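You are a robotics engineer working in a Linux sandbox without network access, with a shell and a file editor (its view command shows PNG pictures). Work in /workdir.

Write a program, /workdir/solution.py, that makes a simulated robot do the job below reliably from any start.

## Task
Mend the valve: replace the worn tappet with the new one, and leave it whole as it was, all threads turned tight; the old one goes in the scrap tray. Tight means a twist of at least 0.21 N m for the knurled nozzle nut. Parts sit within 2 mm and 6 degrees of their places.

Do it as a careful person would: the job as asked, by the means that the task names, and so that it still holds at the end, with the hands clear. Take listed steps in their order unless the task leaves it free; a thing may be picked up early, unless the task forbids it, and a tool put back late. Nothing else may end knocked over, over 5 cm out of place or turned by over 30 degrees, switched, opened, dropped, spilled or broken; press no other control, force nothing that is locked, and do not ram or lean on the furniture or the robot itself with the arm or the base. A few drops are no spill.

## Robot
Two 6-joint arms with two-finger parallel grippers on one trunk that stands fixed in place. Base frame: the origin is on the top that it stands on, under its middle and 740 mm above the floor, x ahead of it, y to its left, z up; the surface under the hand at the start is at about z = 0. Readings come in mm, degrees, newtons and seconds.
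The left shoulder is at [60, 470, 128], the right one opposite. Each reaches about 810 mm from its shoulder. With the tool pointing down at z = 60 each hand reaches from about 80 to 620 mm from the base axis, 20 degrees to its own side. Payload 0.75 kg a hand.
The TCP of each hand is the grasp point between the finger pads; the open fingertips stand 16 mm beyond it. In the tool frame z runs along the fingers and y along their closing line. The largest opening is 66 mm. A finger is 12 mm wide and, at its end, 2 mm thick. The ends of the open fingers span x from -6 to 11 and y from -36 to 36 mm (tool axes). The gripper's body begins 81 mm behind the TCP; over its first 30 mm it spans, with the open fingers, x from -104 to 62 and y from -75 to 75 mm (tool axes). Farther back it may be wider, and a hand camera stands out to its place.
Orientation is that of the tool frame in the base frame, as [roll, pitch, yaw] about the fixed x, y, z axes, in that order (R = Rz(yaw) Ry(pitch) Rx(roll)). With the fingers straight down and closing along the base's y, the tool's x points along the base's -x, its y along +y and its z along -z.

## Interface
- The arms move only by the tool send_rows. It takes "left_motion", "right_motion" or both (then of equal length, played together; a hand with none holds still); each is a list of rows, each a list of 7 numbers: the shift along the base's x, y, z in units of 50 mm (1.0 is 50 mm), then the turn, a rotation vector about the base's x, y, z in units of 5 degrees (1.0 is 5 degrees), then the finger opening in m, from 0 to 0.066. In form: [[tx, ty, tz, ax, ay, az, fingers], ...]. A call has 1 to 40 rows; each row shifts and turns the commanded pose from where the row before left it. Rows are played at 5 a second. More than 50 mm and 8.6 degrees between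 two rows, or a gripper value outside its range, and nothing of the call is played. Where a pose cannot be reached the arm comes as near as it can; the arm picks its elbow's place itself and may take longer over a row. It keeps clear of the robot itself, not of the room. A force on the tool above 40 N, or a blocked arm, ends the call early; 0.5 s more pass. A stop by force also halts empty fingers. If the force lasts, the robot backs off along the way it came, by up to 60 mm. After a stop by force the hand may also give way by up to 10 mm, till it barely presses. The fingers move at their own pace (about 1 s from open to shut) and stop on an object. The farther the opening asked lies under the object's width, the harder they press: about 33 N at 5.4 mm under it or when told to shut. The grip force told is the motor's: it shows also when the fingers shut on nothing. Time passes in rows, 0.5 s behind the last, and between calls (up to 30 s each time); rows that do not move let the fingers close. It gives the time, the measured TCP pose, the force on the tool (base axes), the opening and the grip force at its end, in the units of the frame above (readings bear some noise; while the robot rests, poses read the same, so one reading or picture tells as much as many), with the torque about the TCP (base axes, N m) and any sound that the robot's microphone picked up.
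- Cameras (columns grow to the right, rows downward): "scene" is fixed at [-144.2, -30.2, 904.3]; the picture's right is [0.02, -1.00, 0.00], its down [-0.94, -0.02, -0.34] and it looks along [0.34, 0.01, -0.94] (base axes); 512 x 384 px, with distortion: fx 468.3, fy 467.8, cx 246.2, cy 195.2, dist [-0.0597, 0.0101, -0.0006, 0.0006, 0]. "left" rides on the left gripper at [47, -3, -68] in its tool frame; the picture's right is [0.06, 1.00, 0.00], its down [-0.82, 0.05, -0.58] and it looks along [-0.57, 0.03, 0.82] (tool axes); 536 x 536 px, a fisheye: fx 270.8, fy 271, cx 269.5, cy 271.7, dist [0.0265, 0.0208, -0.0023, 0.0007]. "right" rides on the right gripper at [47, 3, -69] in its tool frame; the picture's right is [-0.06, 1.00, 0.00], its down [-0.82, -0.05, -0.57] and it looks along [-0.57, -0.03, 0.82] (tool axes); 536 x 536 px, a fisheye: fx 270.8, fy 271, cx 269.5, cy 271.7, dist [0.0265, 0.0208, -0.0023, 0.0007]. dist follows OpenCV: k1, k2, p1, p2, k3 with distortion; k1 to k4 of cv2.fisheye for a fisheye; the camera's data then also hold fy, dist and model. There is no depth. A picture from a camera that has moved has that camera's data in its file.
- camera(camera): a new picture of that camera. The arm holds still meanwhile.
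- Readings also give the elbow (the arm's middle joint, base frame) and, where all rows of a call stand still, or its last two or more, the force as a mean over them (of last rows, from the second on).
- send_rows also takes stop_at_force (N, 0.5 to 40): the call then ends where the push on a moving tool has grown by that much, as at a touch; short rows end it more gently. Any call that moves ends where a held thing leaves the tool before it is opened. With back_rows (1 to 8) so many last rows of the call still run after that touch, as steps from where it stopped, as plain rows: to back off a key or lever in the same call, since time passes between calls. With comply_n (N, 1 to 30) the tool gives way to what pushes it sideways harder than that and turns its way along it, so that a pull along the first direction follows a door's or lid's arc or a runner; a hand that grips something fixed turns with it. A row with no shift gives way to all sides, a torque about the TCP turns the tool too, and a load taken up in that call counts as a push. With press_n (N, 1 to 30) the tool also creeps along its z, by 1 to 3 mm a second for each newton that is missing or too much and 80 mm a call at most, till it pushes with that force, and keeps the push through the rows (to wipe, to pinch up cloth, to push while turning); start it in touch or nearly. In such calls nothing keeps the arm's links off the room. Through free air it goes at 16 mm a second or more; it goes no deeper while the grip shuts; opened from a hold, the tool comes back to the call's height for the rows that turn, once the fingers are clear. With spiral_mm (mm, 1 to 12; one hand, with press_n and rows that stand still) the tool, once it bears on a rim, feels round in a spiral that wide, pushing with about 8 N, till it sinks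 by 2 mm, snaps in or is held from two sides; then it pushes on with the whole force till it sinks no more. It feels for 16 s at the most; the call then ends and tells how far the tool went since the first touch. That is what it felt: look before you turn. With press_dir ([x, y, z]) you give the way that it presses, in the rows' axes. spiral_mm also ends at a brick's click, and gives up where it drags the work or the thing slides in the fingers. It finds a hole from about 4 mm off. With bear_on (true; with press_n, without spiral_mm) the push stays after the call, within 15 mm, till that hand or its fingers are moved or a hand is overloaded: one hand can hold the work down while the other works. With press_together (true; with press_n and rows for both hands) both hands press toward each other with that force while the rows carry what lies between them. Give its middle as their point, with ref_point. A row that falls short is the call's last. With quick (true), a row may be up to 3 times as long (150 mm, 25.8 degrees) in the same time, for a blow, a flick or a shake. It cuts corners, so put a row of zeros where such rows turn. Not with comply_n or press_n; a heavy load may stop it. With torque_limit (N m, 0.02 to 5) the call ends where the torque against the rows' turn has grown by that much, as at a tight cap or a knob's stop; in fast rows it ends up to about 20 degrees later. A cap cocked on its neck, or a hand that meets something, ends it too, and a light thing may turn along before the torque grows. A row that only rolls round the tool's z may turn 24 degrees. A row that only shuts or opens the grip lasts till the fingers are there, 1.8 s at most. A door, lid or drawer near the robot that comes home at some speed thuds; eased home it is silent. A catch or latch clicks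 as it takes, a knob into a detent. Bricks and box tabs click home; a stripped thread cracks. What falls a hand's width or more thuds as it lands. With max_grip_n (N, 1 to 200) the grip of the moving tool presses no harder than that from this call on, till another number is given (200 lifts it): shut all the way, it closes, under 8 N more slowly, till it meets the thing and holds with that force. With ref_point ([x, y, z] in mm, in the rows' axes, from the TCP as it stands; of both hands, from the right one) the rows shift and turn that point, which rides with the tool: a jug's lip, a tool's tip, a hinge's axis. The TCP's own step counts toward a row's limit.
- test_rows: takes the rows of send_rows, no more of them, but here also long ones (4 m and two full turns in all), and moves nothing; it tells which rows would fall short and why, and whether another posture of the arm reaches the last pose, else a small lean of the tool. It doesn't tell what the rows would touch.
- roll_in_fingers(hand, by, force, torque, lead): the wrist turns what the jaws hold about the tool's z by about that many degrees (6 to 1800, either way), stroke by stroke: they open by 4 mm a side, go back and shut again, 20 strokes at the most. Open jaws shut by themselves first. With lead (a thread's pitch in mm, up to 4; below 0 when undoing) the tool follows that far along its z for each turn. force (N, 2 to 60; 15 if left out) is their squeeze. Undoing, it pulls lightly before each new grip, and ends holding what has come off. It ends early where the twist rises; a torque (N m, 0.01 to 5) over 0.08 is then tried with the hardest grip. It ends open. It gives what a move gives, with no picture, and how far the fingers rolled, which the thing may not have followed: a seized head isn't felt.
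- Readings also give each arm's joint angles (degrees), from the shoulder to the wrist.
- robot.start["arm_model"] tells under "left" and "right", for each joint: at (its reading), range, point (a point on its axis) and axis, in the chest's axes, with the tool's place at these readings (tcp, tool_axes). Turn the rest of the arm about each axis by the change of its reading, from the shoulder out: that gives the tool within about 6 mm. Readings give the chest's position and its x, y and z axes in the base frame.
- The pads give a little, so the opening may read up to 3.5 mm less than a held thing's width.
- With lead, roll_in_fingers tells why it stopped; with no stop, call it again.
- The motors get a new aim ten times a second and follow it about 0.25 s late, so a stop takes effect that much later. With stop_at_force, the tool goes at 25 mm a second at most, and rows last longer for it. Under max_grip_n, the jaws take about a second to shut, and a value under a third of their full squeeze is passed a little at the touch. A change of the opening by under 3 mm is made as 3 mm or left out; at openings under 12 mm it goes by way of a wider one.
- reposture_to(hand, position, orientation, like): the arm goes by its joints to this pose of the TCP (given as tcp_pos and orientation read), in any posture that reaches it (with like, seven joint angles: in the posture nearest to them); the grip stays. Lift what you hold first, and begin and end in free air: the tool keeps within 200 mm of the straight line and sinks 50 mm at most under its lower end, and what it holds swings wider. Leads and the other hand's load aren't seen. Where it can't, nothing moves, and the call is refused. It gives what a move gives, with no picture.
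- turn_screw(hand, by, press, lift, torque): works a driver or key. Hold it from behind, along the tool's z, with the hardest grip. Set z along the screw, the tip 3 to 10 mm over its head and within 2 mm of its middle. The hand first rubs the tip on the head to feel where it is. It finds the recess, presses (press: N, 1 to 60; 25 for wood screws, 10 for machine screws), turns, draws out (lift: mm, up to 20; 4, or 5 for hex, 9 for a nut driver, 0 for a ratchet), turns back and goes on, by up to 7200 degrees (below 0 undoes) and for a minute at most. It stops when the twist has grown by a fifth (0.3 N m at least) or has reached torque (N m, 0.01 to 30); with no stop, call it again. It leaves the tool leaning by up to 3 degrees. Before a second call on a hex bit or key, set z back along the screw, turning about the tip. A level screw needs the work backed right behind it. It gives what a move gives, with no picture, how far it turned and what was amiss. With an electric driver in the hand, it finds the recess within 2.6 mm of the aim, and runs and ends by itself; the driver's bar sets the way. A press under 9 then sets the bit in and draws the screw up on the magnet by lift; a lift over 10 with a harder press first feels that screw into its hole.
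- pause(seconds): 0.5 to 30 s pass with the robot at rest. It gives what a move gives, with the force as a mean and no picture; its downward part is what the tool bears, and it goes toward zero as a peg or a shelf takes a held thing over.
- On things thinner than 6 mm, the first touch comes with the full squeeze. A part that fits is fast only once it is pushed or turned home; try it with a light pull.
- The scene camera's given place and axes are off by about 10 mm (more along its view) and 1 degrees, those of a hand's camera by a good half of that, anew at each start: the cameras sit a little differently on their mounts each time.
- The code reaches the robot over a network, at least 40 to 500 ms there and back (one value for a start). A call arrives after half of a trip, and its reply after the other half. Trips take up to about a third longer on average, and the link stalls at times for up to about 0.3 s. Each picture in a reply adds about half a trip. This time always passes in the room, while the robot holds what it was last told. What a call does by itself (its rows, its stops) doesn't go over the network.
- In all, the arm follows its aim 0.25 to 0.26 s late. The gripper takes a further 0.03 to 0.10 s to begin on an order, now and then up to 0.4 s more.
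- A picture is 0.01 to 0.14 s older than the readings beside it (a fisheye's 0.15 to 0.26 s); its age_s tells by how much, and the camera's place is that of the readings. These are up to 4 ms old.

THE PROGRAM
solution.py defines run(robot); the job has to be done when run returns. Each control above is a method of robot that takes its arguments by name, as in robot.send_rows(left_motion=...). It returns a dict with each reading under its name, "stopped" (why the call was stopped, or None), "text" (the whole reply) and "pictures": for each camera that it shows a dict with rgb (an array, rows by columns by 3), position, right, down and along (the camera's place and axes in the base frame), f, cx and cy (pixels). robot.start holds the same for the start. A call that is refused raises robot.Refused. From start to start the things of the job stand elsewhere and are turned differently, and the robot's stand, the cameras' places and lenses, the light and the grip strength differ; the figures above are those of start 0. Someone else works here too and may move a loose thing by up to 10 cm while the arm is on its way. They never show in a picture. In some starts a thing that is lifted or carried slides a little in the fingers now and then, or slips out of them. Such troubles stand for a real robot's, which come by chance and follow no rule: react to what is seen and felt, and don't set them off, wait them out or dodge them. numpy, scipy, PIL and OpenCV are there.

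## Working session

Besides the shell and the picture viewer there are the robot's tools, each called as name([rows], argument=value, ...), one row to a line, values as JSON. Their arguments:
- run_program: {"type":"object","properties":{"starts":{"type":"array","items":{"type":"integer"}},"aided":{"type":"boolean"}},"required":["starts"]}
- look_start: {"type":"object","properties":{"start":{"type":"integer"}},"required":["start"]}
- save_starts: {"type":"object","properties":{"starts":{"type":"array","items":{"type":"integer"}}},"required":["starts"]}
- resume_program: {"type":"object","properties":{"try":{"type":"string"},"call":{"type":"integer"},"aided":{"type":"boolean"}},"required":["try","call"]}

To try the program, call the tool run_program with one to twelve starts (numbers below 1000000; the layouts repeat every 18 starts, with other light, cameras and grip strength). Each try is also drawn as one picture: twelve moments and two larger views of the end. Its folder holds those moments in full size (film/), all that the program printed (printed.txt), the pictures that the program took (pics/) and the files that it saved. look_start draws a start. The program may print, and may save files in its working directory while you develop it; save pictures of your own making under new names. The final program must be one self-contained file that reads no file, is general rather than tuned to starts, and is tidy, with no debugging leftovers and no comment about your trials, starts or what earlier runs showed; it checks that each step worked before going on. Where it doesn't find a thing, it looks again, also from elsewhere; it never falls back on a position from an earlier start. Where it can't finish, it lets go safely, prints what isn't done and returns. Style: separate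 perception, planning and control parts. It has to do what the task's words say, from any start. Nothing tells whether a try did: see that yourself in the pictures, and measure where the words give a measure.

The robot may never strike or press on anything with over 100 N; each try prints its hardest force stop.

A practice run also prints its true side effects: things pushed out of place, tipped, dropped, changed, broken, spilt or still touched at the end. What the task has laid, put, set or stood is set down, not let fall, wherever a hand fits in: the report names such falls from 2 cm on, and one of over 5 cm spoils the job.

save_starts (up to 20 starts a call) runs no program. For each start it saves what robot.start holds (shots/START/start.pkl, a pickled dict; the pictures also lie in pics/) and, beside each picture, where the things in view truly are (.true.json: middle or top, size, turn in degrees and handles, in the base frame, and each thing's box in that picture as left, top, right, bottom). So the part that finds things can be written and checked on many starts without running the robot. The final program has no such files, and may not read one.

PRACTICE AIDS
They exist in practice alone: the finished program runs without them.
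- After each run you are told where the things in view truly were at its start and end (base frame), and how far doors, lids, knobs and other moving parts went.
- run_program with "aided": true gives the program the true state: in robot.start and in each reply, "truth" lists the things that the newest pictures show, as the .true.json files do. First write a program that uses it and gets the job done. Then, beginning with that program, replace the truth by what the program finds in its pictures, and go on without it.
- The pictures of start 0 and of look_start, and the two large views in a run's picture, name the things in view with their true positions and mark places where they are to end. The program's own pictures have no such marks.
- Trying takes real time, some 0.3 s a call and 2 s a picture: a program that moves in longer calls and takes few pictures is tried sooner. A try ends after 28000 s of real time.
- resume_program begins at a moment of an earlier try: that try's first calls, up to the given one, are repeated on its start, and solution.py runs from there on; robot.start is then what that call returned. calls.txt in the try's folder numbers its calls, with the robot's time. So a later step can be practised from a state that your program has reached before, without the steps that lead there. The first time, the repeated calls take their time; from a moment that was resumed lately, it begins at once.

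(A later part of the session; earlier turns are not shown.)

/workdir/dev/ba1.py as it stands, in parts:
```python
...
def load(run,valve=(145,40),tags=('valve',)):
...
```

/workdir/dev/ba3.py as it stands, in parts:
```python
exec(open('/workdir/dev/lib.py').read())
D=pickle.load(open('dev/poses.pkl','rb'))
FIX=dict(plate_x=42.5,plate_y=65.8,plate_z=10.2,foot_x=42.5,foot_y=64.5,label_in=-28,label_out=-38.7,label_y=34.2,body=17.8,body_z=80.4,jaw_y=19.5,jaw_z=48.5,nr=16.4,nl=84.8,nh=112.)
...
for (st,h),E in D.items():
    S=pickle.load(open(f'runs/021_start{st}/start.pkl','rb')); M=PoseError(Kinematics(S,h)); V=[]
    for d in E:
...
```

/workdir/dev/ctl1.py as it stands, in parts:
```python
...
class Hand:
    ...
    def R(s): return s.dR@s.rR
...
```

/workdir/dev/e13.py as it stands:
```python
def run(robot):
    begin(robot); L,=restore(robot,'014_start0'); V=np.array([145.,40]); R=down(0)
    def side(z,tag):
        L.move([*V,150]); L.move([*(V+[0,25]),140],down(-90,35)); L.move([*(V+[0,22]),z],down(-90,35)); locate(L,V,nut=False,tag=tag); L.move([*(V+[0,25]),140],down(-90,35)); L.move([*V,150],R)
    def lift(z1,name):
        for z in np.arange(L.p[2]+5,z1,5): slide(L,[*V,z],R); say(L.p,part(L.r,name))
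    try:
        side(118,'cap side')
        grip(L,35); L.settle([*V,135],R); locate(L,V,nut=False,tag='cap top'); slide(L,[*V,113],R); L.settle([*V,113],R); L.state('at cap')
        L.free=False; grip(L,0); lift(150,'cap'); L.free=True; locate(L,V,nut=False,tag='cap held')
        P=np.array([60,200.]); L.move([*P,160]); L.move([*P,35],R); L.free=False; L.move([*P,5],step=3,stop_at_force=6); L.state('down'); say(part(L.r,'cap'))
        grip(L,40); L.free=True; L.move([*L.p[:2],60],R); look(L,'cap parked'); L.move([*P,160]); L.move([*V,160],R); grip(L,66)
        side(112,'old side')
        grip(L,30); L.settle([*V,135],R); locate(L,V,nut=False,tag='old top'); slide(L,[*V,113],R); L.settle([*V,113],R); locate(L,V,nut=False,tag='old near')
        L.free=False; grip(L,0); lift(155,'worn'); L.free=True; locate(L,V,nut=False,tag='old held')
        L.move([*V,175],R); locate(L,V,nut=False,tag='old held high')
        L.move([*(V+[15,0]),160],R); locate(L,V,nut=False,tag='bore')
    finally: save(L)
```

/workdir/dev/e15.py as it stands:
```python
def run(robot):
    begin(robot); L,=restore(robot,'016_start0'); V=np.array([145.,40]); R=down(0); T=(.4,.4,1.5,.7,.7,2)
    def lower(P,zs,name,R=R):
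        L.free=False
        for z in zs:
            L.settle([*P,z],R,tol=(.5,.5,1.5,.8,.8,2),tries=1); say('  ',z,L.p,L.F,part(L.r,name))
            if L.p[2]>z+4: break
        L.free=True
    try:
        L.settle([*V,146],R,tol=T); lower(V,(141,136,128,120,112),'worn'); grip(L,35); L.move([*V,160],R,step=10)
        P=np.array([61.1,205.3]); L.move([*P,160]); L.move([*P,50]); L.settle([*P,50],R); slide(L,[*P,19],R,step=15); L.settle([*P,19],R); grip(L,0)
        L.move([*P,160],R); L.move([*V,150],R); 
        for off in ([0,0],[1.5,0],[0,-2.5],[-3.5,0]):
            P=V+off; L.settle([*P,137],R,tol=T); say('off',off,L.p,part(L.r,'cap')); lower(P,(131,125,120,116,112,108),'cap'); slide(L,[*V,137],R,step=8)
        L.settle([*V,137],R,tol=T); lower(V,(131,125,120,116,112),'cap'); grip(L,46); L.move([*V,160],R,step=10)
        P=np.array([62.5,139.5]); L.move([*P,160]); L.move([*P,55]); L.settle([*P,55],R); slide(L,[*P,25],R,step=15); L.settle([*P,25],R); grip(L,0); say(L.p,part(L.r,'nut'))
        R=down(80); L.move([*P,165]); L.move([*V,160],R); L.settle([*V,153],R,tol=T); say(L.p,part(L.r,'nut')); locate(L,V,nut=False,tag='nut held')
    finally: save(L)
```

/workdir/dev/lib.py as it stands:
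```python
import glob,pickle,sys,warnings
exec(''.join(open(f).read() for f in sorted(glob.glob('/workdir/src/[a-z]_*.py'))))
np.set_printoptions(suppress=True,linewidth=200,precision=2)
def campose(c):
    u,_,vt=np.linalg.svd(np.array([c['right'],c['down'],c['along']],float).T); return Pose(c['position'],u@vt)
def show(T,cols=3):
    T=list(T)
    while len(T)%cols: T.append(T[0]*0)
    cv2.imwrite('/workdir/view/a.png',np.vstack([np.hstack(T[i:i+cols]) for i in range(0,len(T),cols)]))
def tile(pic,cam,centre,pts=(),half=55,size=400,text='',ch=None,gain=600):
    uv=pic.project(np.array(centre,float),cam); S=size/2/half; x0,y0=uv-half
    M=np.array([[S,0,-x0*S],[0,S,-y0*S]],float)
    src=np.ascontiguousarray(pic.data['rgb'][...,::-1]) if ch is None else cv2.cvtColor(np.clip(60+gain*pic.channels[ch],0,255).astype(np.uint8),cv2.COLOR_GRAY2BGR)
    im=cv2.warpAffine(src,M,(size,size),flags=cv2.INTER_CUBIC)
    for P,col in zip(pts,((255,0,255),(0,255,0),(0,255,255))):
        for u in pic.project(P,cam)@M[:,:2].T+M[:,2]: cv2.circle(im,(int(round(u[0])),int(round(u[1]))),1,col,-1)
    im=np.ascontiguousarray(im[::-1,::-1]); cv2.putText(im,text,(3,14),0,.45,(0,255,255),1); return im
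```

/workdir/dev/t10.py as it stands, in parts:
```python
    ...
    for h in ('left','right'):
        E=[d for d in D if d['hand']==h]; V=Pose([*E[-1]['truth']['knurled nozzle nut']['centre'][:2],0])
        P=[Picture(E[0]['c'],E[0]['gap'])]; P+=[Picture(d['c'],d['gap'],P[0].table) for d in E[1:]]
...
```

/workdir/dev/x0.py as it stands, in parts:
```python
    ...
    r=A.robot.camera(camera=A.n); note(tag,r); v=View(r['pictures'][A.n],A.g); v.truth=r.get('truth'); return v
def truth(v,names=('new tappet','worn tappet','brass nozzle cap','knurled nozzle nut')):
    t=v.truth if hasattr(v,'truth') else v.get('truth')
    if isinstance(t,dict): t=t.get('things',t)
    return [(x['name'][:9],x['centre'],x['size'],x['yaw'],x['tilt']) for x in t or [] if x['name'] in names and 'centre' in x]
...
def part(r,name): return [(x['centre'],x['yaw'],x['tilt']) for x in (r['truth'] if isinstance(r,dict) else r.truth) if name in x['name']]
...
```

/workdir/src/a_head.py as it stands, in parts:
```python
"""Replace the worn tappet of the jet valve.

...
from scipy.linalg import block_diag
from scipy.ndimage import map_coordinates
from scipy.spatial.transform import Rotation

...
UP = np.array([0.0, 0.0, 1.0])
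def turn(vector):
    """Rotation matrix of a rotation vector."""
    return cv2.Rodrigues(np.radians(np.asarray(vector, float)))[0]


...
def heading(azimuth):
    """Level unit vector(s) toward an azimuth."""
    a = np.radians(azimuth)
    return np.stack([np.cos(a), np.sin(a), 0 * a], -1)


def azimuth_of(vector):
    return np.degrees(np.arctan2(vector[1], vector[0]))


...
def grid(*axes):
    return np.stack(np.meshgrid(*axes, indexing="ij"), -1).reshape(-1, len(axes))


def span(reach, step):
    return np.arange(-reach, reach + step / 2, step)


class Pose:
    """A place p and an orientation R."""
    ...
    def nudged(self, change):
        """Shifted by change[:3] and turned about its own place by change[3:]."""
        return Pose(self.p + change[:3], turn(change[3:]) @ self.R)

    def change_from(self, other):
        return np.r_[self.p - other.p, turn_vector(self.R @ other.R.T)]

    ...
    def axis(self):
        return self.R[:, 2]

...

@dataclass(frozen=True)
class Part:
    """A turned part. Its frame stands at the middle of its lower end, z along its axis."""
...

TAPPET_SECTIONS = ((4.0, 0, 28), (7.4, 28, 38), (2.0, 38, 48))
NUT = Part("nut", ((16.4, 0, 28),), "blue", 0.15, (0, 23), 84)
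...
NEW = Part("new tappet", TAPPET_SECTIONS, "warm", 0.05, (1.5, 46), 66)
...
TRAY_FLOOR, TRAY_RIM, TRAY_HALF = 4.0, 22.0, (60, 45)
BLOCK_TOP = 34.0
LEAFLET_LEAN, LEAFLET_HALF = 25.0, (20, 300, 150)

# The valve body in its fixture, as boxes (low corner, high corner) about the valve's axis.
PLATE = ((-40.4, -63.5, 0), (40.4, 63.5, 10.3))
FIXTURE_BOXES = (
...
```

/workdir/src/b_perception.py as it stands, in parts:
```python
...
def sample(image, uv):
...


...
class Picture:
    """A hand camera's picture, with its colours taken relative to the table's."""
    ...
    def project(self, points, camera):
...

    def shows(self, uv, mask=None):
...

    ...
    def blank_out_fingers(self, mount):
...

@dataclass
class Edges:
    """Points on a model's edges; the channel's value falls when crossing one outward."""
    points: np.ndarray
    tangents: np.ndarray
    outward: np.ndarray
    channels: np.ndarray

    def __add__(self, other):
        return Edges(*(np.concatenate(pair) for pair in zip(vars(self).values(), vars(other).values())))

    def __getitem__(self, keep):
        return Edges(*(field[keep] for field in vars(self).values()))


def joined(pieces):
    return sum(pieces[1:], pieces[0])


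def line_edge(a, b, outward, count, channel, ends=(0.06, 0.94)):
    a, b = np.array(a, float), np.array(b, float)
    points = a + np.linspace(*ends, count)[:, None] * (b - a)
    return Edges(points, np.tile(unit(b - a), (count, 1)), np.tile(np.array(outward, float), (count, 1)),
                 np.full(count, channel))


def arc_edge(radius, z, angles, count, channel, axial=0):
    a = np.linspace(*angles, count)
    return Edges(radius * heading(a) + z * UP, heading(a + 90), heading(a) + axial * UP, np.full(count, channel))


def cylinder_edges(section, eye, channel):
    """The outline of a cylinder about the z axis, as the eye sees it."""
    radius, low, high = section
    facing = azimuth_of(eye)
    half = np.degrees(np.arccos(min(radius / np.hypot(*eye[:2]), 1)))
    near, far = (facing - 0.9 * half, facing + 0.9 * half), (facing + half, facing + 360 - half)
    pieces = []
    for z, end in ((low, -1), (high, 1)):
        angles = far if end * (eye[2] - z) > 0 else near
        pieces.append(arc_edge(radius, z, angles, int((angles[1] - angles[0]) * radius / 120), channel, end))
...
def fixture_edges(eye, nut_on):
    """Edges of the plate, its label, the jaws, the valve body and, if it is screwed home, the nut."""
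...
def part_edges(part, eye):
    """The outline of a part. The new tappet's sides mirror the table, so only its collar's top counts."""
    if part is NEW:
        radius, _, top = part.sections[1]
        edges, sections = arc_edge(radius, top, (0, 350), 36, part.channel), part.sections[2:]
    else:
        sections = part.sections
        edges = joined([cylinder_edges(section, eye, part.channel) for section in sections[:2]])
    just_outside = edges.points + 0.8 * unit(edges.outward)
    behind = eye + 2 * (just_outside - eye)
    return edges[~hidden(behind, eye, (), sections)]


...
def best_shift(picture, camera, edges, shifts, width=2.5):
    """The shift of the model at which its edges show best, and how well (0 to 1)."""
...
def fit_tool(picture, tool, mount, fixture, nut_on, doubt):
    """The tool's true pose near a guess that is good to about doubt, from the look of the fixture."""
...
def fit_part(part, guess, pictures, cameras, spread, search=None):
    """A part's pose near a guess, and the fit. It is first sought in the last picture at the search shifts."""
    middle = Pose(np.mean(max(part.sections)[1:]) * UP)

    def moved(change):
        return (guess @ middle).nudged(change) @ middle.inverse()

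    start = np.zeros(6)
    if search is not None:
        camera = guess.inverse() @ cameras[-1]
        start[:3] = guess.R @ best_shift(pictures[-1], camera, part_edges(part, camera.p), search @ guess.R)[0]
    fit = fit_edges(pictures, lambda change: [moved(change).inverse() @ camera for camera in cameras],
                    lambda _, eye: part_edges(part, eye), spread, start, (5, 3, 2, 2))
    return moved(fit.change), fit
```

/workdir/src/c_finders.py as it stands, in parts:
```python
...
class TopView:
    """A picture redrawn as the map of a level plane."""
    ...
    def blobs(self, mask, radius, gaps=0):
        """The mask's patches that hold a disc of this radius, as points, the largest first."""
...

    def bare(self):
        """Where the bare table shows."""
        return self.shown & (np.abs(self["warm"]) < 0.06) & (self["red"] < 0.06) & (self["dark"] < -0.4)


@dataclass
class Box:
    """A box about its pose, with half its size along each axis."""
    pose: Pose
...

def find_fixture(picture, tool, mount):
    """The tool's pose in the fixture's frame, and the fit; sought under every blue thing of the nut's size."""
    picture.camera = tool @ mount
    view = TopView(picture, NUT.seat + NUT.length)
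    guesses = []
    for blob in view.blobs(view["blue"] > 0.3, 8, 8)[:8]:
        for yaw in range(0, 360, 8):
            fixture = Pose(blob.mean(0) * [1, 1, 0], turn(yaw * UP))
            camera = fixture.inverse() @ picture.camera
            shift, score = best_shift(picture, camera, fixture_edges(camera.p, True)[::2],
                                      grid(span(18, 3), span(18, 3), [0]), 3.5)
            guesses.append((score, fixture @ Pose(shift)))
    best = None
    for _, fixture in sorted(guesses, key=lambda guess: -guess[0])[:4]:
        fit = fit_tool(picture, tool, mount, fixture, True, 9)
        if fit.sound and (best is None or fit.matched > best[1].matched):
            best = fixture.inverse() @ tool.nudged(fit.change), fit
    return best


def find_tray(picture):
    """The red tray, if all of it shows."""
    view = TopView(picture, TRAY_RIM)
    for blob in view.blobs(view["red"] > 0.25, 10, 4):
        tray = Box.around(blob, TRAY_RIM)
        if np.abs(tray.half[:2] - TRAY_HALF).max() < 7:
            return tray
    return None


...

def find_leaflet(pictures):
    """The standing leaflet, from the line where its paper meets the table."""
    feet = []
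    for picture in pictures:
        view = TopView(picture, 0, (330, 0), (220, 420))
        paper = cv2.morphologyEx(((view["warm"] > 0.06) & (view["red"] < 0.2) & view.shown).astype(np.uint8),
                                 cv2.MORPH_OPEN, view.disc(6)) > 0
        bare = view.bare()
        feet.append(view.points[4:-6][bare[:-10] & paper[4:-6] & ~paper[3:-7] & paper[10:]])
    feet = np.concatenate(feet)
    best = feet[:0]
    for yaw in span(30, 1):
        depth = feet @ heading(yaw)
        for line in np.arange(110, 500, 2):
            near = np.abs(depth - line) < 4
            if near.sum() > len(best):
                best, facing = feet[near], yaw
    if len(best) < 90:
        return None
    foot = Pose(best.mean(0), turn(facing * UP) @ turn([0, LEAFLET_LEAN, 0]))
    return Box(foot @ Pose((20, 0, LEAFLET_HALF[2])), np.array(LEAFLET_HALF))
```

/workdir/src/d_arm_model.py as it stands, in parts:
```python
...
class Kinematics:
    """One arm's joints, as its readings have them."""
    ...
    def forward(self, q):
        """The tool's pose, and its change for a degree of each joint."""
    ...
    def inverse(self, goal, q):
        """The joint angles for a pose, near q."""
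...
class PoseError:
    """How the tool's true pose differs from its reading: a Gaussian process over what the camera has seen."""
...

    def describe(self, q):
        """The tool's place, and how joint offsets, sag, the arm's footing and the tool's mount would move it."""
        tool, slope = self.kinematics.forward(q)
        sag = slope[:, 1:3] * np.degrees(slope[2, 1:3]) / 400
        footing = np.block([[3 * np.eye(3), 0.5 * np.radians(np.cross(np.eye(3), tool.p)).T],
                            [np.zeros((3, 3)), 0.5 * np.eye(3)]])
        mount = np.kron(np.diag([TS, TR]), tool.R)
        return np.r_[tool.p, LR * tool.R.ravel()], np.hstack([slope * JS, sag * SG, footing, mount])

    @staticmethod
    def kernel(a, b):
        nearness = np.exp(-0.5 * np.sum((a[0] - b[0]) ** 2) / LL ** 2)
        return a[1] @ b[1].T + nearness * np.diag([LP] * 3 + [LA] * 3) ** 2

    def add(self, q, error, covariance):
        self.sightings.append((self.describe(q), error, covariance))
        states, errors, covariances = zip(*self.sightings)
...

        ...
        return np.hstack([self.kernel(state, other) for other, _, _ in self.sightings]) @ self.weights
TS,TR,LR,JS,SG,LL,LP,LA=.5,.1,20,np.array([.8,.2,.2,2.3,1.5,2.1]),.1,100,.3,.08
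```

```bash
cd /workdir; python3 - <<'E'
p='/workdir/src/d_arm_model.py'; s=open(p).read()
a=s.index('    def describe'); b=s.index('    def add')
s=s[:a]+'''    def describe(self, q):
        """The tool's pose as a vector, and how joint offsets, sag, footing and the tool's mount would move it."""
        tool, slope = self.kinematics.forward(q)
        offsets = slope * [1.0, 0.4, 0.4, 2.3, 1.5, 2.1]
        sag = slope[:, 1:3] * np.degrees(slope[2, 1:3]) / 1200
        footing = np.block([[3 * np.eye(3), 0.5 * np.radians(np.cross(np.eye(3), tool.p)).T],
                            [np.zeros((3, 3)), 0.5 * np.eye(3)]])
        mount = np.kron(np.diag([0.5, 0.15]), tool.R)
        return np.r_[tool.p, 15 * tool.R.ravel()], np.hstack([offsets, sag, footing, mount])

    @staticmethod
    def kernel(a, b):
        nearness = np.exp(-0.5 * np.sum((a[0] - b[0]) ** 2) / 60 ** 2)
        return a[1] @ b[1].T + nearness * np.diag([0.9] * 3 + [0.1] * 3) ** 2

'''+s[b:]
s=s[:s.index('TS,TR,LR')]+'''

def place_fixture(sightings):
    """The fixture's pose that best squares the hands' readings with (error model, joints, tool seen from it)."""
    def pose(x):
        return Pose((x[0], x[1], 0), turn(x[2] * UP))

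    def misfit(x):
        rows = []
        for error, q, seen in sightings:
            state = error.describe(q)
            miss = (pose(x) @ seen).change_from(error.kinematics.forward(q)[0])
            rows.append(np.linalg.solve(np.linalg.cholesky(error.kernel(state, state)), miss))
        return np.concatenate(rows)

    error, q, seen = sightings[0]
    guess = error.kinematics.forward(q)[0] @ seen.inverse()
    return pose(least_squares(misfit, [*guess.p[:2], azimuth_of(guess.R[:, 0])]).x)
'''
open(p,'w').write(s)

p='/workdir/src/a_head.py'; s=open(p).read()
s=s.replace("from scipy.ndimage import map_coordinates\n","from scipy.ndimage import map_coordinates, maximum_filter\nfrom scipy.optimize import least_squares\n")
a=s.index('@dataclass(frozen=True)\nclass Part')
s=s[:a]+'''@dataclass
class Box:
    """A box about its pose, with half its size along each axis, grown all round by a rounding."""
    pose: Pose
    half: np.ndarray
    rounding: float = 0.0

    @classmethod
    def between(cls, frame, low, high):
        return cls(frame @ Pose(np.add(low, high) / 2), np.subtract(high, low) / 2)

    @classmethod
    def around(cls, points, height):
        """The standing box around these points, with x along its longer side."""
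        middle, size, angle = cv2.minAreaRect(points[:, :2].astype(np.float32))
        yaw = angle + 90 * (size[1] > size[0])
        return cls(Pose((*middle, height / 2), turn(yaw * UP)), np.array([max(size), min(size), height]) / 2)

    def distance(self, points):
        beyond = np.abs(self.pose.inverse() @ points) - self.half
        return np.linalg.norm(np.maximum(beyond, 0), axis=-1) + np.minimum(beyond.max(-1), 0) - self.rounding


@dataclass(frozen=True)
class Part:
    """A turned part. Its frame stands at the middle of its lower end, z along its axis."""
    name: str
    sections: tuple  # coaxial cylinders: (radius, from z, to z)
    channel: str     # the picture channel in which it stands out
    level: float     # by how much it does at least
    grip: tuple      # where it is held: its axis at this x of the tool, the TCP at this z of the part
    seat: float      # height of its lower end in the whole valve

    @property
    def widest(self):
        return max(self.sections)

    @property
    def radius(self):
        return self.widest[0]

    @property
    def length(self):
        return self.sections[-1][2]

    @property
    def opening(self):
        return 2 * self.radius + 15

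    def box(self, pose):
        return Box.between(pose, (-self.radius, -self.radius, 0), (self.radius, self.radius, self.length))

    def surface(self):
        rim = heading(np.arange(0, 360, 20))
        return np.concatenate([radius * rim + z * UP for radius, *ends in self.sections for z in ends])


'''+s[s.index('TAPPET_SECTIONS = '):]
s=s.replace('PLATE = ((-40.4, -63.5, 0), (40.4, 63.5, 10.3))','PLATE = ((-42.5, -66, 0), (42.5, 66, 10.3))')
open(p,'w').write(s)

p='/workdir/src/c_finders.py'; s=open(p).read()
a=s.index('@dataclass\nclass Box'); b=s.index('def find_fixture')
s=s[:a]+s[b:]
a=s.index('def find_fixture'); b=s.index('def find_tray')
s=s[:a]+'''def find_fixture(picture, tool, mount):
    """The tool's pose in the fixture's frame, and the fit; sought under every blue thing of the nut's size."""
    picture.camera = tool @ mount
    view = TopView(picture, NUT.seat + NUT.length)
    guesses = []
    for blob in view.blobs(view["blue"] > 0.3, 8, 8)[:8]:
        for yaw in range(0, 360, 8):
            fixture = Pose(blob.mean(0) * [1, 1, 0], turn(yaw * UP))
            camera = fixture.inverse() @ picture.camera
            shift, score = best_shift(picture, camera, fixture_edges(camera.p, True)[::2],
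                                      grid(span(18, 3), span(18, 3), [0]), 3.5)
            guesses.append((score, fixture @ Pose(shift)))
    guesses.sort(key=lambda guess: -guess[0])
    fixtures = [fixture @ Pose(R=turn(half * UP)) for _, fixture in guesses[:4] for half in (0, 180)]
    fits = [(fixture, fit_tool(picture, tool, mount, fixture, True, 9)) for fixture in fixtures]
    fits = [(fixture.inverse() @ tool.nudged(fit.change), fit) for fixture, fit in fits if fit.sound]
    return max(fits, key=lambda found: found[1].matched, default=None)


'''+s[b:]
a=s.index('def find_tray'); b=s.index('def find_leaflet')
s=s[:a]+'''def find_box(pictures, half, height, coloured):
    """The standing box of this size and colour, from the picture that shows it best."""
    boxes = []
    for picture in pictures:
        view = TopView(picture, height)
        boxes += [Box.around(blob, height) for blob in view.blobs(coloured(view), 10, 8)]
    box = min(boxes, key=lambda box: np.abs(box.half[:2] - half).sum(), default=None)
    return box if box and np.abs(box.half[:2] - half).max() < 7 else None


def find_tray(pictures):
    return find_box(pictures, TRAY_HALF, TRAY_RIM, lambda view: view["red"] > 0.25)


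def find_block(pictures):
    """The white block that spare tappets come in."""
    return find_box(pictures, BLOCK_HALF, BLOCK_TOP, TopView.pale)


'''+s[b:]
s=s.replace('''((view["warm"] > 0.06) & (view["red"] < 0.2) & view.shown).astype(np.uint8),
                                 cv2.MORPH_OPEN''','''view.pale().astype(np.uint8), cv2.MORPH_OPEN''')
s=s.replace('''(self["dark"] < -0.4)
''','''(self["dark"] < -0.4)

    def pale(self):
        """Where paper, white plastic or bright steel shows."""
        return self.shown & (self["warm"] > 0.06) & (self["red"] < 0.2) & (self["dark"] < -0.5)
''')
s+='''

def likely_places(part, picture, centre, reach):
    """Where on the table the part may stand: spots of its colour and size, the clearest first."""
    radius, _, top = part.widest
    view = TopView(picture, top, centre[:2], reach, 1.0)
    image, disc = view[part.channel], view.disc(0.75 * radius).astype(np.float32)
    ring = np.round((1.3 * radius + 2) * heading(np.arange(0, 360, 30))[:, :2]).astype(int)
    around = np.sort([np.roll(image, shift, (0, 1)) for shift in ring], axis=0)[7]
    contrast = (cv2.filter2D(image, -1, disc / disc.sum()) - around) * view.shown
    peaks = (contrast > part.level) & (contrast == maximum_filter(contrast, int(2 * radius)))
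    return view.points[peaks][np.argsort(-contrast[peaks])] * [1, 1, 0]


def find_standing(part, picture, guess, reach=6):
    """The pose of the part if it stands upright near the guess, and the fit."""
    pose, fit = fit_part(part, Pose(guess), [picture], [picture.camera], (6, 6, 0.7, 0.3, 0.3, 0.1),
                         grid(span(reach, 1), span(reach, 1), [0]))
    return (pose, fit) if fit.matched >= 14 and fit.support > 0.55 else None
'''
open(p,'w').write(s)
p='/workdir/src/a_head.py'; s=open(p).read()
s=s.replace("BLOCK_TOP = 34.0\n","BLOCK_TOP, BLOCK_HALF = 34.0, (46, 24.5)\n")
open(p,'w').write(s)
p='/workdir/src/b_perception.py'; s=open(p).read()
s=s.replace("np.mean(max(part.sections)[1:])","np.mean(part.widest[1:])")
open(p,'w').write(s)
E
cat > dev/t15.py <<'E'
exec(open('/workdir/dev/lib.py').read())
import time
D=pickle.load(open('dev/poses.pkl','rb')); T=[]
for (st,h),E in D.items():
    S=pickle.load(open(f'runs/021_start{st}/start.pkl','rb')); M=PoseError(Kinematics(S,h))
    for d in E:
        if d['n']>60: M.add(d['q'],Pose(**d['tool']).change_from(Pose(d['rp'],d['rR'])),2*d['C'])
        if d['tag'] not in('survey','t170','t120','t85'): continue
        p=Picture(d['c'],d['gap'],d['table']); m=Pose(**d['mount']); p.blank_out_fingers(m); p.camera=Pose(d['rp'],d['rR']).nudged(M(d['q']))@m
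        t=np.array(d['truth']['new tappet']['centre'])*[1,1,0]; t0=time.time()
        if d['tag']=='survey':
            s,f=find_fixture(p,Pose(d['rp'],d['rR']),m); assert abs(azimuth_of(s.R[:,0]))>150; p.camera=Pose(d['rp'],d['rR']).nudged(M(d['q']))@m
        C=likely_places(NEW,p,(140,0),(160,360)); out=[]
        for c in C[:12]:
            r=find_standing(NEW,p,c,3)
            if r: out.append(((r[0].p-t).round(1).tolist() if np.linalg.norm(r[0].p-t)<15 else ('X',r[0].p[:2].round().tolist()),r[1].matched,round(float(r[1].support),2)))
        print(st,h[0],d['tag'],t[:2],len(C),[i for i,c in enumerate(C) if np.linalg.norm(c-t)<10],out,round(time.time()-t0,1))
E
python3 dev/t15.py
```

```text
1 l survey [ 78. 139.] 30 [24] [(('X', [227.0, -61.0]), 20, 0.61), (('X', [86.0, 16.0]), 21, 0.58), (('X', [299.0, 56.0]), 29, 0.81), (('X', [121.0, -238.0]), 19, 0.58), (('X', [66.0, -6.0]), 20, 0.56)] 0.9
1 l t170 [ 78. 139.] 17 [8] [(('X', [228.0, -63.0]), 15, 0.6), (('X', [302.0, -116.0]), 21, 0.64), ([-0.6, -0.4, 0.2], 36, 1.0)] 0.1
1 l t120 [ 78. 139.] 12 [5] [([-0.8, 0.2, 0.1], 36, 1.0)] 0.1
1 l t85 [ 78. 139.] 10 [5] [([-0.5, 0.8, 0.3], 36, 1.0)] 0.1
1 r survey [ 78. 139.] 31 [23] [(('X', [88.0, 89.0]), 33, 1.0), (('X', [67.0, 53.0]), 24, 0.67)] 0.5
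2 l survey [174. -71.] 34 [17] [(('X', [155.0, 17.0]), 21, 0.58), (('X', [167.0, -240.0]), 21, 0.64), (('X', [173.0, -6.0]), 20, 0.56)] 0.5
2 r survey [174. -71.] 35 [15] [(('X', [153.0, 94.0]), 33, 1.0)] 0.5
2 r t170 [174. -71.] 23 [16] [(('X', [124.0, 137.0]), 22, 0.67), (('X', [166.0, 63.0]), 22, 0.67), (('X', [122.0, -3.0]), 19, 0.56)] 0.1
2 r t120 [174. -71.] 22 [13] [(('X', [165.0, 70.0]), 30, 0.88)] 0.1
2 r t85 [174. -71.] 28 [18] [(('X', [299.0, -50.0]), 14, 0.56)] 0.1
4 l survey [ 22. 172.] 41 [23] [(('X', [150.0, 7.0]), 25, 0.69), (('X', [100.0, -234.0]), 19, 0.58), (('X', [279.0, 139.0]), 31, 0.86), (('X', [165.0, -127.0]), 20, 0.61)] 0.5
4 l t170 [ 22. 172.] 26 [14] [(('X', [242.0, -49.0]), 22, 0.67), (('X', [137.0, 4.0]), 19, 0.58), (('X', [193.0, -44.0]), 19, 0.58), (('X', [114.0, 33.0]), 19, 0.58)] 0.1
4 l t120 [ 22. 172.] 20 [13] [(('X', [294.0, -97.0]), 20, 0.61), (('X', [244.0, -90.0]), 20, 0.61), (('X', [290.0, -129.0]), 21, 0.64)] 0.1
4 l t85 [ 22. 172.] 14 [5] [([-1.0, 1.6, -0.1], 28, 0.78)] 0.1
4 r survey [ 22. 172.] 36 [] [(('X', [151.0, 96.0]), 34, 1.0)] 0.5
7 l survey [ 76. 243.] 33 [22] [(('X', [238.0, -148.0]), 22, 0.67), (('X', [246.0, -165.0]), 19, 0.58), (('X', [152.0, 15.0]), 20, 0.56), (('X', [264.0, 117.0]), 31, 0.86)] 0.8
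7 l t170 [ 76. 243.] 12 [6] [(('X', [160.0, 118.0]), 16, 0.94), ([-0.1, 0.5, 0.2], 36, 1.0)] 0.1
7 l t120 [ 76. 243.] 12 [3] [([-0.0, 1.1, -0.0], 36, 1.0), (('X', [155.0, 123.0]), 14, 1.0)] 0.1
7 l t85 [ 76. 243.] 10 [3] [([0.2, 1.0, -0.1], 29, 0.81)] 0.1
7 r survey [ 76. 243.] 34 [] [(('X', [153.0, 92.0]), 33, 1.0)] 0.5
10 l survey [198.  72.] 39 [18] [(('X', [151.0, 13.0]), 25, 0.69), (('X', [287.0, 131.0]), 25, 0.69), (('X', [174.0, -5.0]), 21, 0.58)] 0.5
10 l t170 [198.  72.] 25 [12] [(('X', [286.0, 135.0]), 20, 0.56)] 0.1
10 l t120 [198.  72.] 28 [13] [(('X', [164.0, 24.0]), 22, 0.65)] 0.1
10 l t85 [198.  72.] 31 [14] [(('X', [161.0, 20.0]), 20, 0.61)] 0.1
10 r survey [198.  72.] 38 [26] [(('X', [153.0, 88.0]), 33, 1.0)] 0.5
12 l survey [209. 184.] 37 [18] [(('X', [151.0, 13.0]), 26, 0.72), (('X', [291.0, 262.0]), 22, 0.92), (('X', [174.0, -5.0]), 22, 0.61)] 0.5
12 l t170 [209. 184.] 25 [14] [(('X', [110.0, -68.0]), 21, 0.64), (('X', [161.0, 14.0]), 28, 0.85), (('X', [116.0, 47.0]), 16, 0.59), (('X', [183.0, 15.0]), 20, 0.61)] 0.1
12 l t120 [209. 184.] 28 [17] [(('X', [92.0, -123.0]), 27, 0.82), (('X', [160.0, 6.0]), 22, 0.67)] 0.1
12 l t85 [209. 184.] 28 [12] [] 0.1
12 r survey [209. 184.] 35 [25] [(('X', [154.0, 92.0]), 33, 1.0), (('X', [112.0, 52.0]), 20, 0.56), (('X', [288.0, -20.0]), 14, 0.82)] 0.5
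16 l survey [208. -26.] 34 [19] [(('X', [261.0, -157.0]), 15, 0.71), (('X', [149.0, 16.0]), 24, 0.67)] 0.5
16 r survey [208. -26.] 29 [14] [(('X', [150.0, 93.0]), 34, 1.0)] 0.5
16 r t170 [208. -26.] 21 [9] [(('X', [108.0, 107.0]), 15, 0.83), ([-0.3, -0.1, 0.0], 35, 0.97)] 0.1
16 r t120 [208. -26.] 13 [4] [([0.3, -0.7, 0.2], 32, 0.89)] 0.1
16 r t85 [208. -26.] 14 [5] [(('X', [156.0, 71.0]), 21, 0.64), ([0.3, -1.1, 0.4], 33, 0.92)] 0.1
24 l survey [ 37. -91.] 33 [20] [(('X', [217.0, -120.0]), 22, 0.67), (('X', [225.0, -135.0]), 19, 0.58), (('X', [88.0, 13.0]), 27, 0.75), (('X', [257.0, -159.0]), 22, 0.67), (('X', [120.0, -236.0]), 20, 0.61)] 0.7
24 r survey [ 37. -91.] 30 [22] [(('X', [87.0, 94.0]), 33, 1.0), (('X', [115.0, 54.0]), 29, 0.81), (('X', [66.0, 59.0]), 19, 0.56), (('X', [69.0, 37.0]), 24, 0.67)] 0.5
24 r t170 [ 37. -91.] 23 [16] [(('X', [268.0, 187.0]), 22, 0.67)] 0.1
24 r t120 [ 37. -91.] 18 [12] [] 0.1
24 r t85 [ 37. -91.] 17 [11] [([-0.6, -0.6, 0.0], 35, 0.97)] 0.1
```

```bash
cd /workdir; cat > dev/t16.py <<'E'
exec(open('/workdir/dev/lib.py').read())
D=pickle.load(open('dev/poses.pkl','rb')); T=[]
for (st,h),E in D.items():
    if len(E)<8: continue
    S=pickle.load(open(f'runs/021_start{st}/start.pkl','rb')); M=PoseError(Kinematics(S,h))
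    for d in E:
        if d['n']>60: M.add(d['q'],Pose(**d['tool']).change_from(Pose(d['rp'],d['rR'])),2*d['C'])
        if d['tag'] not in('survey','t170','t120','t85'): continue
        p=Picture(d['c'],d['gap'],d['table']); m=Pose(**d['mount']); p.blank_out_fingers(m); p.camera=Pose(d['rp'],d['rR']).nudged(M(d['q']))@m
        t=np.array(d['truth']['new tappet']['centre'])*[1,1,0]+38*UP
        a=heading(np.arange(0,360,15)); f=lambda r,c:np.percentile(sample(p.channels[c],p.project(t+r*a,p.camera)),[20,50,80])
        print(st,d['tag'],*[f'{c} {f(5,c)} {f(13,c)}' for c in('warm','red','dark')])
        half=26*271/np.linalg.norm(p.camera.p-t)
        T.append(tile(p,p.camera,t,[],half,190,f"{st} {d['tag']}")); T.append(tile(p,p.camera,t,[],half,190,'','warm',900))
show(T,8)
E
python3 dev/t16.py
```

```text
1 survey warm [0.07 0.07 0.08] [-0.  0.  0.] red [0.05 0.06 0.06] [-0.  0.  0.] dark [-1.96 -1.85 -1.5 ] [-1.18 -1.05 -0.96]
1 t170 warm [0.1  0.1  0.11] [-0. -0.  0.] red [0.07 0.08 0.08] [-0.  0.  0.] dark [-1.79 -1.66 -1.49] [-0.93 -0.86 -0.76]
1 t120 warm [0.1  0.11 0.12] [-0.01 -0.    0.  ] red [0.07 0.08 0.08] [-0.  0.  0.] dark [-1.36 -1.3  -1.06] [-0.98 -0.9  -0.75]
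1 t85 warm [0.11 0.11 0.12] [-0. -0.  0.] red [0.08 0.08 0.08] [-0. -0.  0.] dark [-1.07 -0.9  -0.78] [-1.02 -0.92 -0.75]
2 survey warm [0.12 0.12 0.13] [-0. -0.  0.] red [0.1 0.1 0.1] [-0. -0.  0.] dark [-1.72 -1.71 -1.69] [-0.94 -0.92 -0.8 ]
2 t170 warm [0.1  0.11 0.11] [0.   0.01 0.01] red [0.08 0.08 0.08] [-0.    0.    0.01] dark [-1.35 -0.88 -0.56] [-0.79 -0.66 -0.62]
2 t120 warm [0.1  0.11 0.12] [0.   0.01 0.02] red [0.08 0.08 0.09] [0.   0.01 0.01] dark [-1.3 -0.7 -0.6] [-0.77 -0.63 -0.53]
2 t85 warm [0.08 0.1  0.11] [-0.    0.01  0.03] red [0.06 0.08 0.08] [-0.    0.01  0.02] dark [-1.46 -0.98 -0.72] [-0.76 -0.64 -0.56]
4 survey warm [0.07 0.1  0.11] [-0.01 -0.    0.  ] red [0.05 0.07 0.08] [-0. -0.  0.] dark [-1.4  -1.3  -1.17] [-1.14 -1.12 -0.92]
4 t170 warm [0.09 0.09 0.1 ] [0.01 0.01 0.01] red [0.07 0.08 0.08] [0.   0.01 0.01] dark [-2.14 -2.14 -2.08] [-1.15 -1.08 -0.89]
4 t120 warm [0.09 0.1  0.1 ] [0.   0.01 0.01] red [0.07 0.08 0.08] [0.   0.   0.01] dark [-2.15 -2.1  -2.03] [-1.12 -1.01 -0.82]
4 t85 warm [0.09 0.11 0.13] [0.   0.   0.01] red [0.07 0.08 0.09] [-0.  0.  0.] dark [-1.71 -1.49 -0.61] [-1.13 -1.05 -0.79]
7 survey warm [0.06 0.08 0.1 ] [-0. -0.  0.] red [0.04 0.06 0.07] [-0. -0.  0.] dark [-1.28 -1.2  -1.11] [-1.02 -0.89 -0.73]
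7 t170 warm [0.07 0.08 0.1 ] [-0.  0.  0.] red [0.06 0.07 0.07] [-0. -0.  0.] dark [-1.76 -1.74 -1.65] [-0.87 -0.84 -0.79]
7 t120 warm [0.1  0.11 0.12] [-0.  0.  0.] red [0.07 0.08 0.08] [-0. -0.  0.] dark [-1.15 -0.76 -0.58] [-0.87 -0.82 -0.76]
7 t85 warm [0.1  0.11 0.11] [-0.    0.    0.01] red [0.07 0.08 0.08] [-0.  0.  0.] dark [-0.78 -0.71 -0.67] [-0.88 -0.81 -0.7 ]
10 survey warm [0.08 0.09 0.1 ] [-0.01 -0.    0.  ] red [0.07 0.07 0.08] [-0. -0.  0.] dark [-1.65 -1.53 -1.46] [-1.01 -0.94 -0.73]
10 t170 warm [0.1  0.11 0.12] [-0.   -0.    0.03] red [0.07 0.08 0.08] [-0.01 -0.    0.02] dark [-0.73 -0.56 -0.48] [-0.81 -0.7  -0.49]
10 t120 warm [0.11 0.12 0.12] [-0.01 -0.    0.05] red [0.08 0.08 0.08] [-0.01 -0.    0.03] dark [-0.68 -0.56 -0.43] [-0.83 -0.69 -0.52]
10 t85 warm [0.11 0.12 0.12] [-0.01 -0.    0.08] red [0.08 0.08 0.08] [-0.01 -0.    0.06] dark [-0.52 -0.48 -0.42] [-0.76 -0.66 -0.54]
12 survey warm [0.07 0.08 0.09] [-0. -0.  0.] red [0.05 0.06 0.07] [-0. -0.  0.] dark [-1.77 -1.69 -1.42] [-1.03 -1.01 -0.77]
12 t170 warm [0.1  0.12 0.12] [0.01 0.01 0.02] red [0.07 0.09 0.09] [0.   0.01 0.01] dark [-0.59 -0.55 -0.52] [-0.69 -0.68 -0.53]
12 t120 warm [0.11 0.12 0.13] [0.01 0.02 0.02] red [0.08 0.09 0.09] [0.01 0.01 0.01] dark [-0.55 -0.53 -0.5 ] [-0.66 -0.64 -0.51]
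12 t85 warm [0.12 0.13 0.13] [0.01 0.02 0.02] red [0.08 0.09 0.09] [0.01 0.01 0.01] dark [-0.5  -0.47 -0.44] [-0.68 -0.64 -0.5 ]
16 survey warm [0.11 0.12 0.13] [-0.01 -0.    0.  ] red [0.08 0.08 0.09] [-0.01 -0.   -0.  ] dark [-1.75 -1.71 -1.65] [-1.09 -1.04 -0.88]
16 t170 warm [0.1  0.11 0.11] [0.   0.   0.01] red [0.08 0.08 0.08] [-0.  0.  0.] dark [-0.7  -0.63 -0.62] [-0.8  -0.67 -0.56]
16 t120 warm [0.1  0.11 0.11] [0.   0.01 0.01] red [0.07 0.08 0.08] [-0.  0.  0.] dark [-0.67 -0.65 -0.63] [-0.8  -0.65 -0.49]
16 t85 warm [0.1  0.11 0.12] [0.   0.01 0.01] red [0.08 0.08 0.08] [-0.  0.  0.] dark [-0.9  -0.74 -0.62] [-0.82 -0.71 -0.52]
24 survey warm [0.09 0.09 0.1 ] [-0. -0.  0.] red [0.07 0.08 0.08] [-0. -0.  0.] dark [-1.68 -1.57 -1.52] [-1.05 -0.97 -0.84]
24 t170 warm [0.06 0.09 0.11] [0.   0.01 0.01] red [0.06 0.07 0.08] [0.   0.   0.01] dark [-1.99 -1.95 -1.56] [-0.88 -0.82 -0.7 ]
24 t120 warm [0.1  0.11 0.12] [0.   0.01 0.01] red [0.07 0.08 0.09] [0.   0.   0.01] dark [-1.61 -0.92 -0.61] [-0.95 -0.82 -0.66]
24 t85 warm [0.11 0.13 0.13] [-0.    0.    0.01] red [0.08 0.09 0.09] [-0.    0.    0.01] dark [-0.83 -0.74 -0.65] [-0.99 -0.85 -0.63]
```

View /workdir/view/a.png

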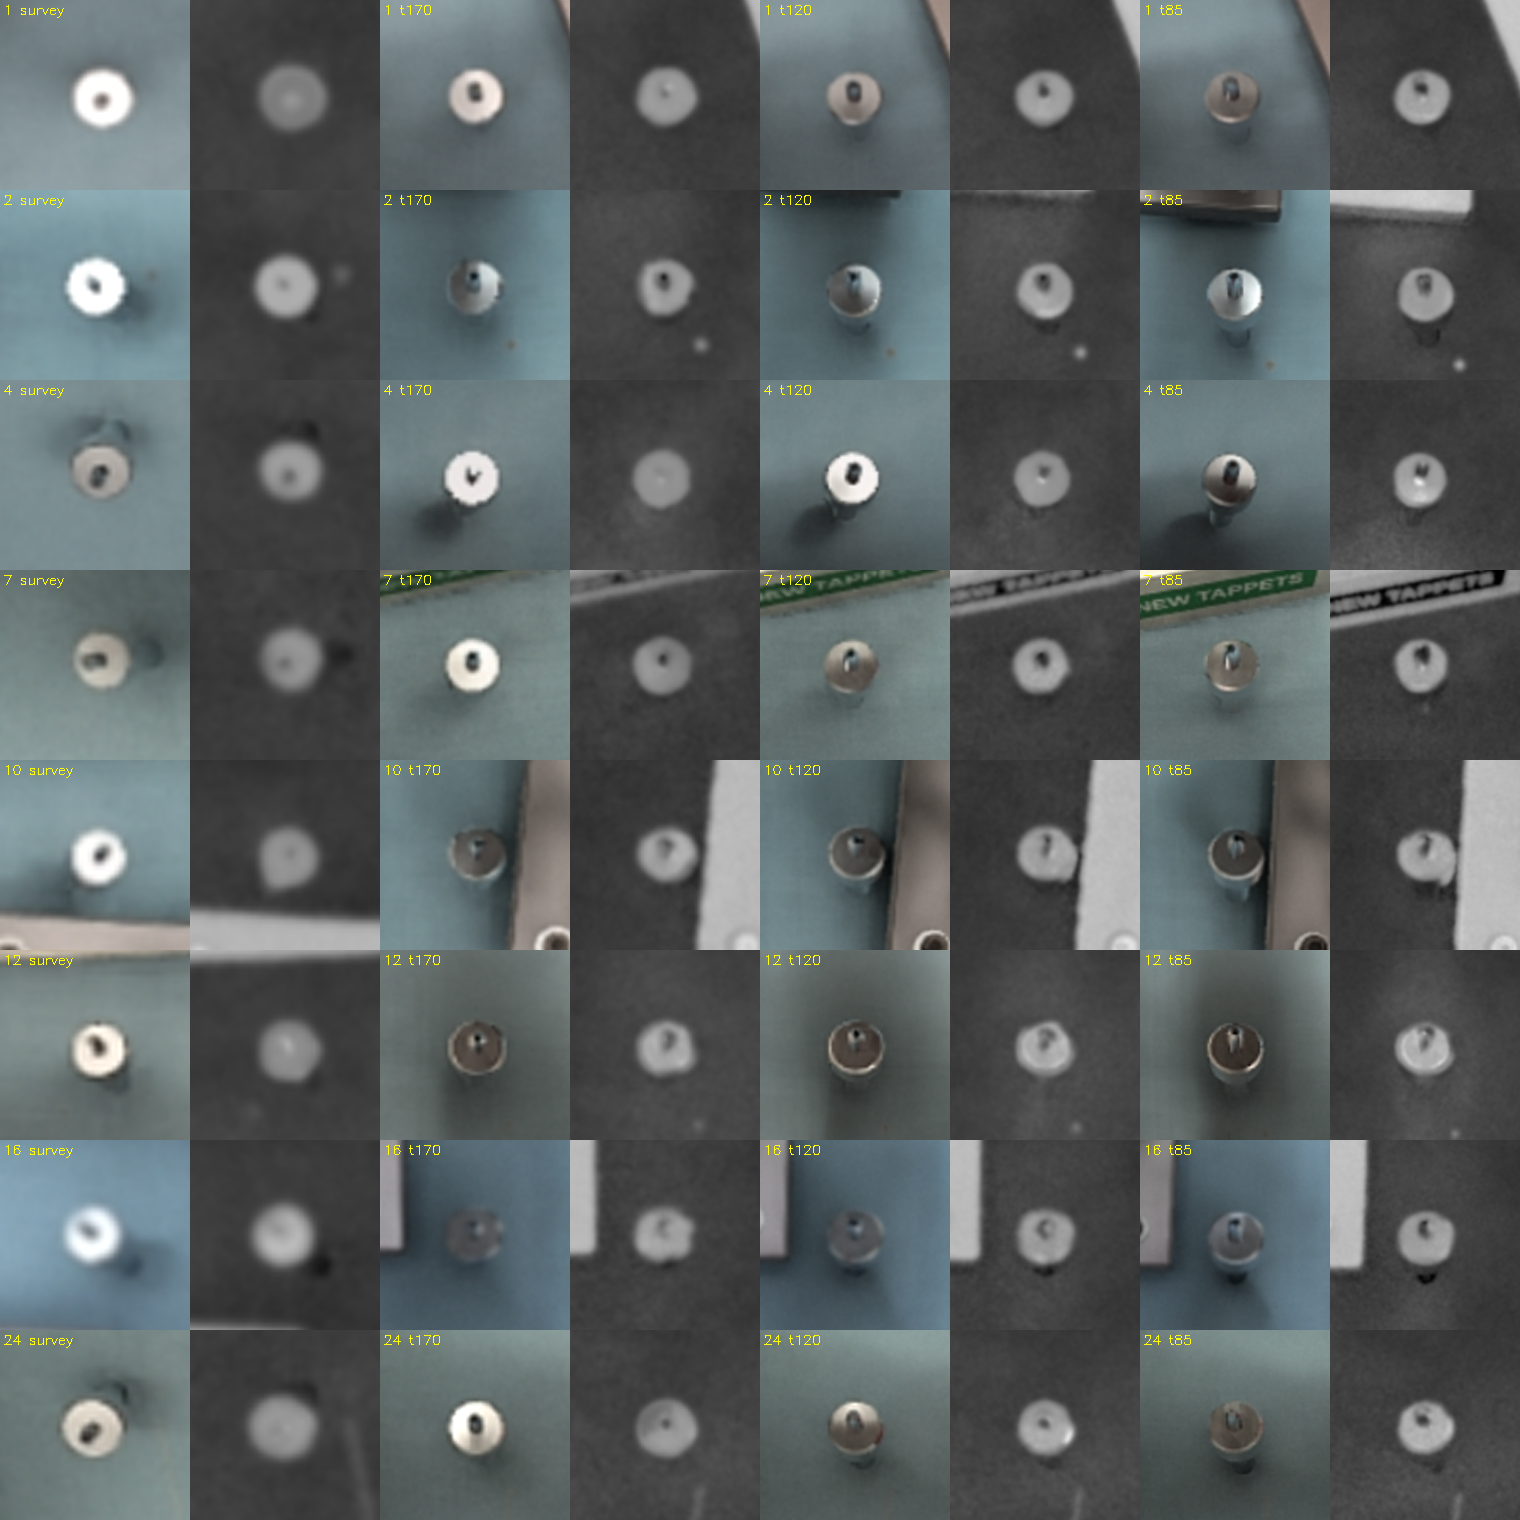

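```bash
cd /workdir; cat > dev/t17.py <<'E'
exec(open('/workdir/dev/lib.py').read())
T=[]; tab=None
names={'knurled nozzle nut':NUT,'brass nozzle cap':CAP,'worn tappet':WORN}
for run in ('014','015','017'):
    for tag,r in pickle.load(open(f'runs/{run}_start0/log.pkl','rb')):
        if tag!='view': continue
        p=Picture(r['c'],r['gap'],tab); tab=p.table if tab is None else tab; cam=Pose(r['p'],r['R']); p.camera=cam; tool=Pose(r['tp'],r['tR']); p.blank_out_fingers(tool.inverse()@cam)
        want={'cap side':[CAP],'cap top':[CAP],'cap held':[CAP],'old side':[WORN],'old top':[WORN],'old near':[WORN],'old held':[WORN],'old held high':[WORN],'nut held':[NUT],'loc':[CAP]}.get(r['tag'],[])
        for x in r['truth']:
            part=names.get(x['name'])
            if part not in want: continue
            g=Pose(np.array(x['centre'])-part.length/2*UP)
            pose,fit=fit_part(part,g,[p],[cam],(3,3,2,2,2,.1),grid(span(3,1),span(3,1),[0]))
            print(run,r['tag'],part.name,x['centre'],x['tilt'],pose@(part.length/2*UP),pose.axis[:2]*57.3,fit.matched,round(fit.support,2),np.sqrt(np.diag(fit.covariance)))
            e=part_edges(part,(pose.inverse()@cam).p); c=pose@(part.length/2*UP); half=28*271/np.linalg.norm(cam.p-c)
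            T.append(tile(p,cam,c,[pose@e.points],half,250,r['tag'])); T.append(tile(p,cam,c,[],half,250,'',part.channel,200))
show(T,6)
E
python3 dev/t17.py
```

```text
015 cap side cap [145.0, 41.0, 109.0] 0 [145.18  39.18 108.51] [-0.11  0.31] 36 0.84 [0.14 0.92 0.43 1.53 0.92 0.1 ]
015 cap top cap [145.0, 41.0, 109.0] 0 [146.3   41.1  107.77] [-0.47  0.58] 16 0.44 [0.62 0.22 1.14 1.7  1.91 0.1 ]
015 cap held cap [145.0, 40.0, 144.0] 1 [145.53  39.98 143.71] [ 0.03 -0.75] 12 0.6 [0.54 0.24 0.95 1.46 1.92 0.1 ]
015 old side worn tappet [145.0, 40.0, 90.0] 0 [144.53  39.78  90.54] [0.49 0.15] 5 0.11 [0.27 2.14 1.12 1.98 1.76 0.1 ]
015 old top worn tappet [145.0, 40.0, 90.0] 0 [145.27  40.89  88.75] [-0.13 -1.04] 24 0.62 [0.77 0.14 1.32 0.72 1.93 0.1 ]
015 old near worn tappet [145.0, 40.0, 90.0] 0 [146.01  40.79  87.71] [ 0.42 -1.1 ] 16 0.41 [0.88 0.14 1.23 0.78 1.04 0.1 ]
015 old held worn tappet [145.0, 41.0, 132.0] 0 [147.33  40.79 131.67] [-0.78 -0.17] 12 0.52 [0.96 0.42 1.77 0.95 1.03 0.1 ]
015 old held high worn tappet [144.0, 41.0, 153.0] 1 [144.9   41.63 152.13] [-1.26  0.42] 12 0.57 [1.13 0.43 1.7  0.98 1.15 0.1 ]
017 nut held nut [144.0, 40.0, 143.0] 1 [144.66  41.18 141.95] [-0.91 -0.18] 36 1.0 [0.16 0.5  0.54 1.84 0.91 0.1 ]
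```

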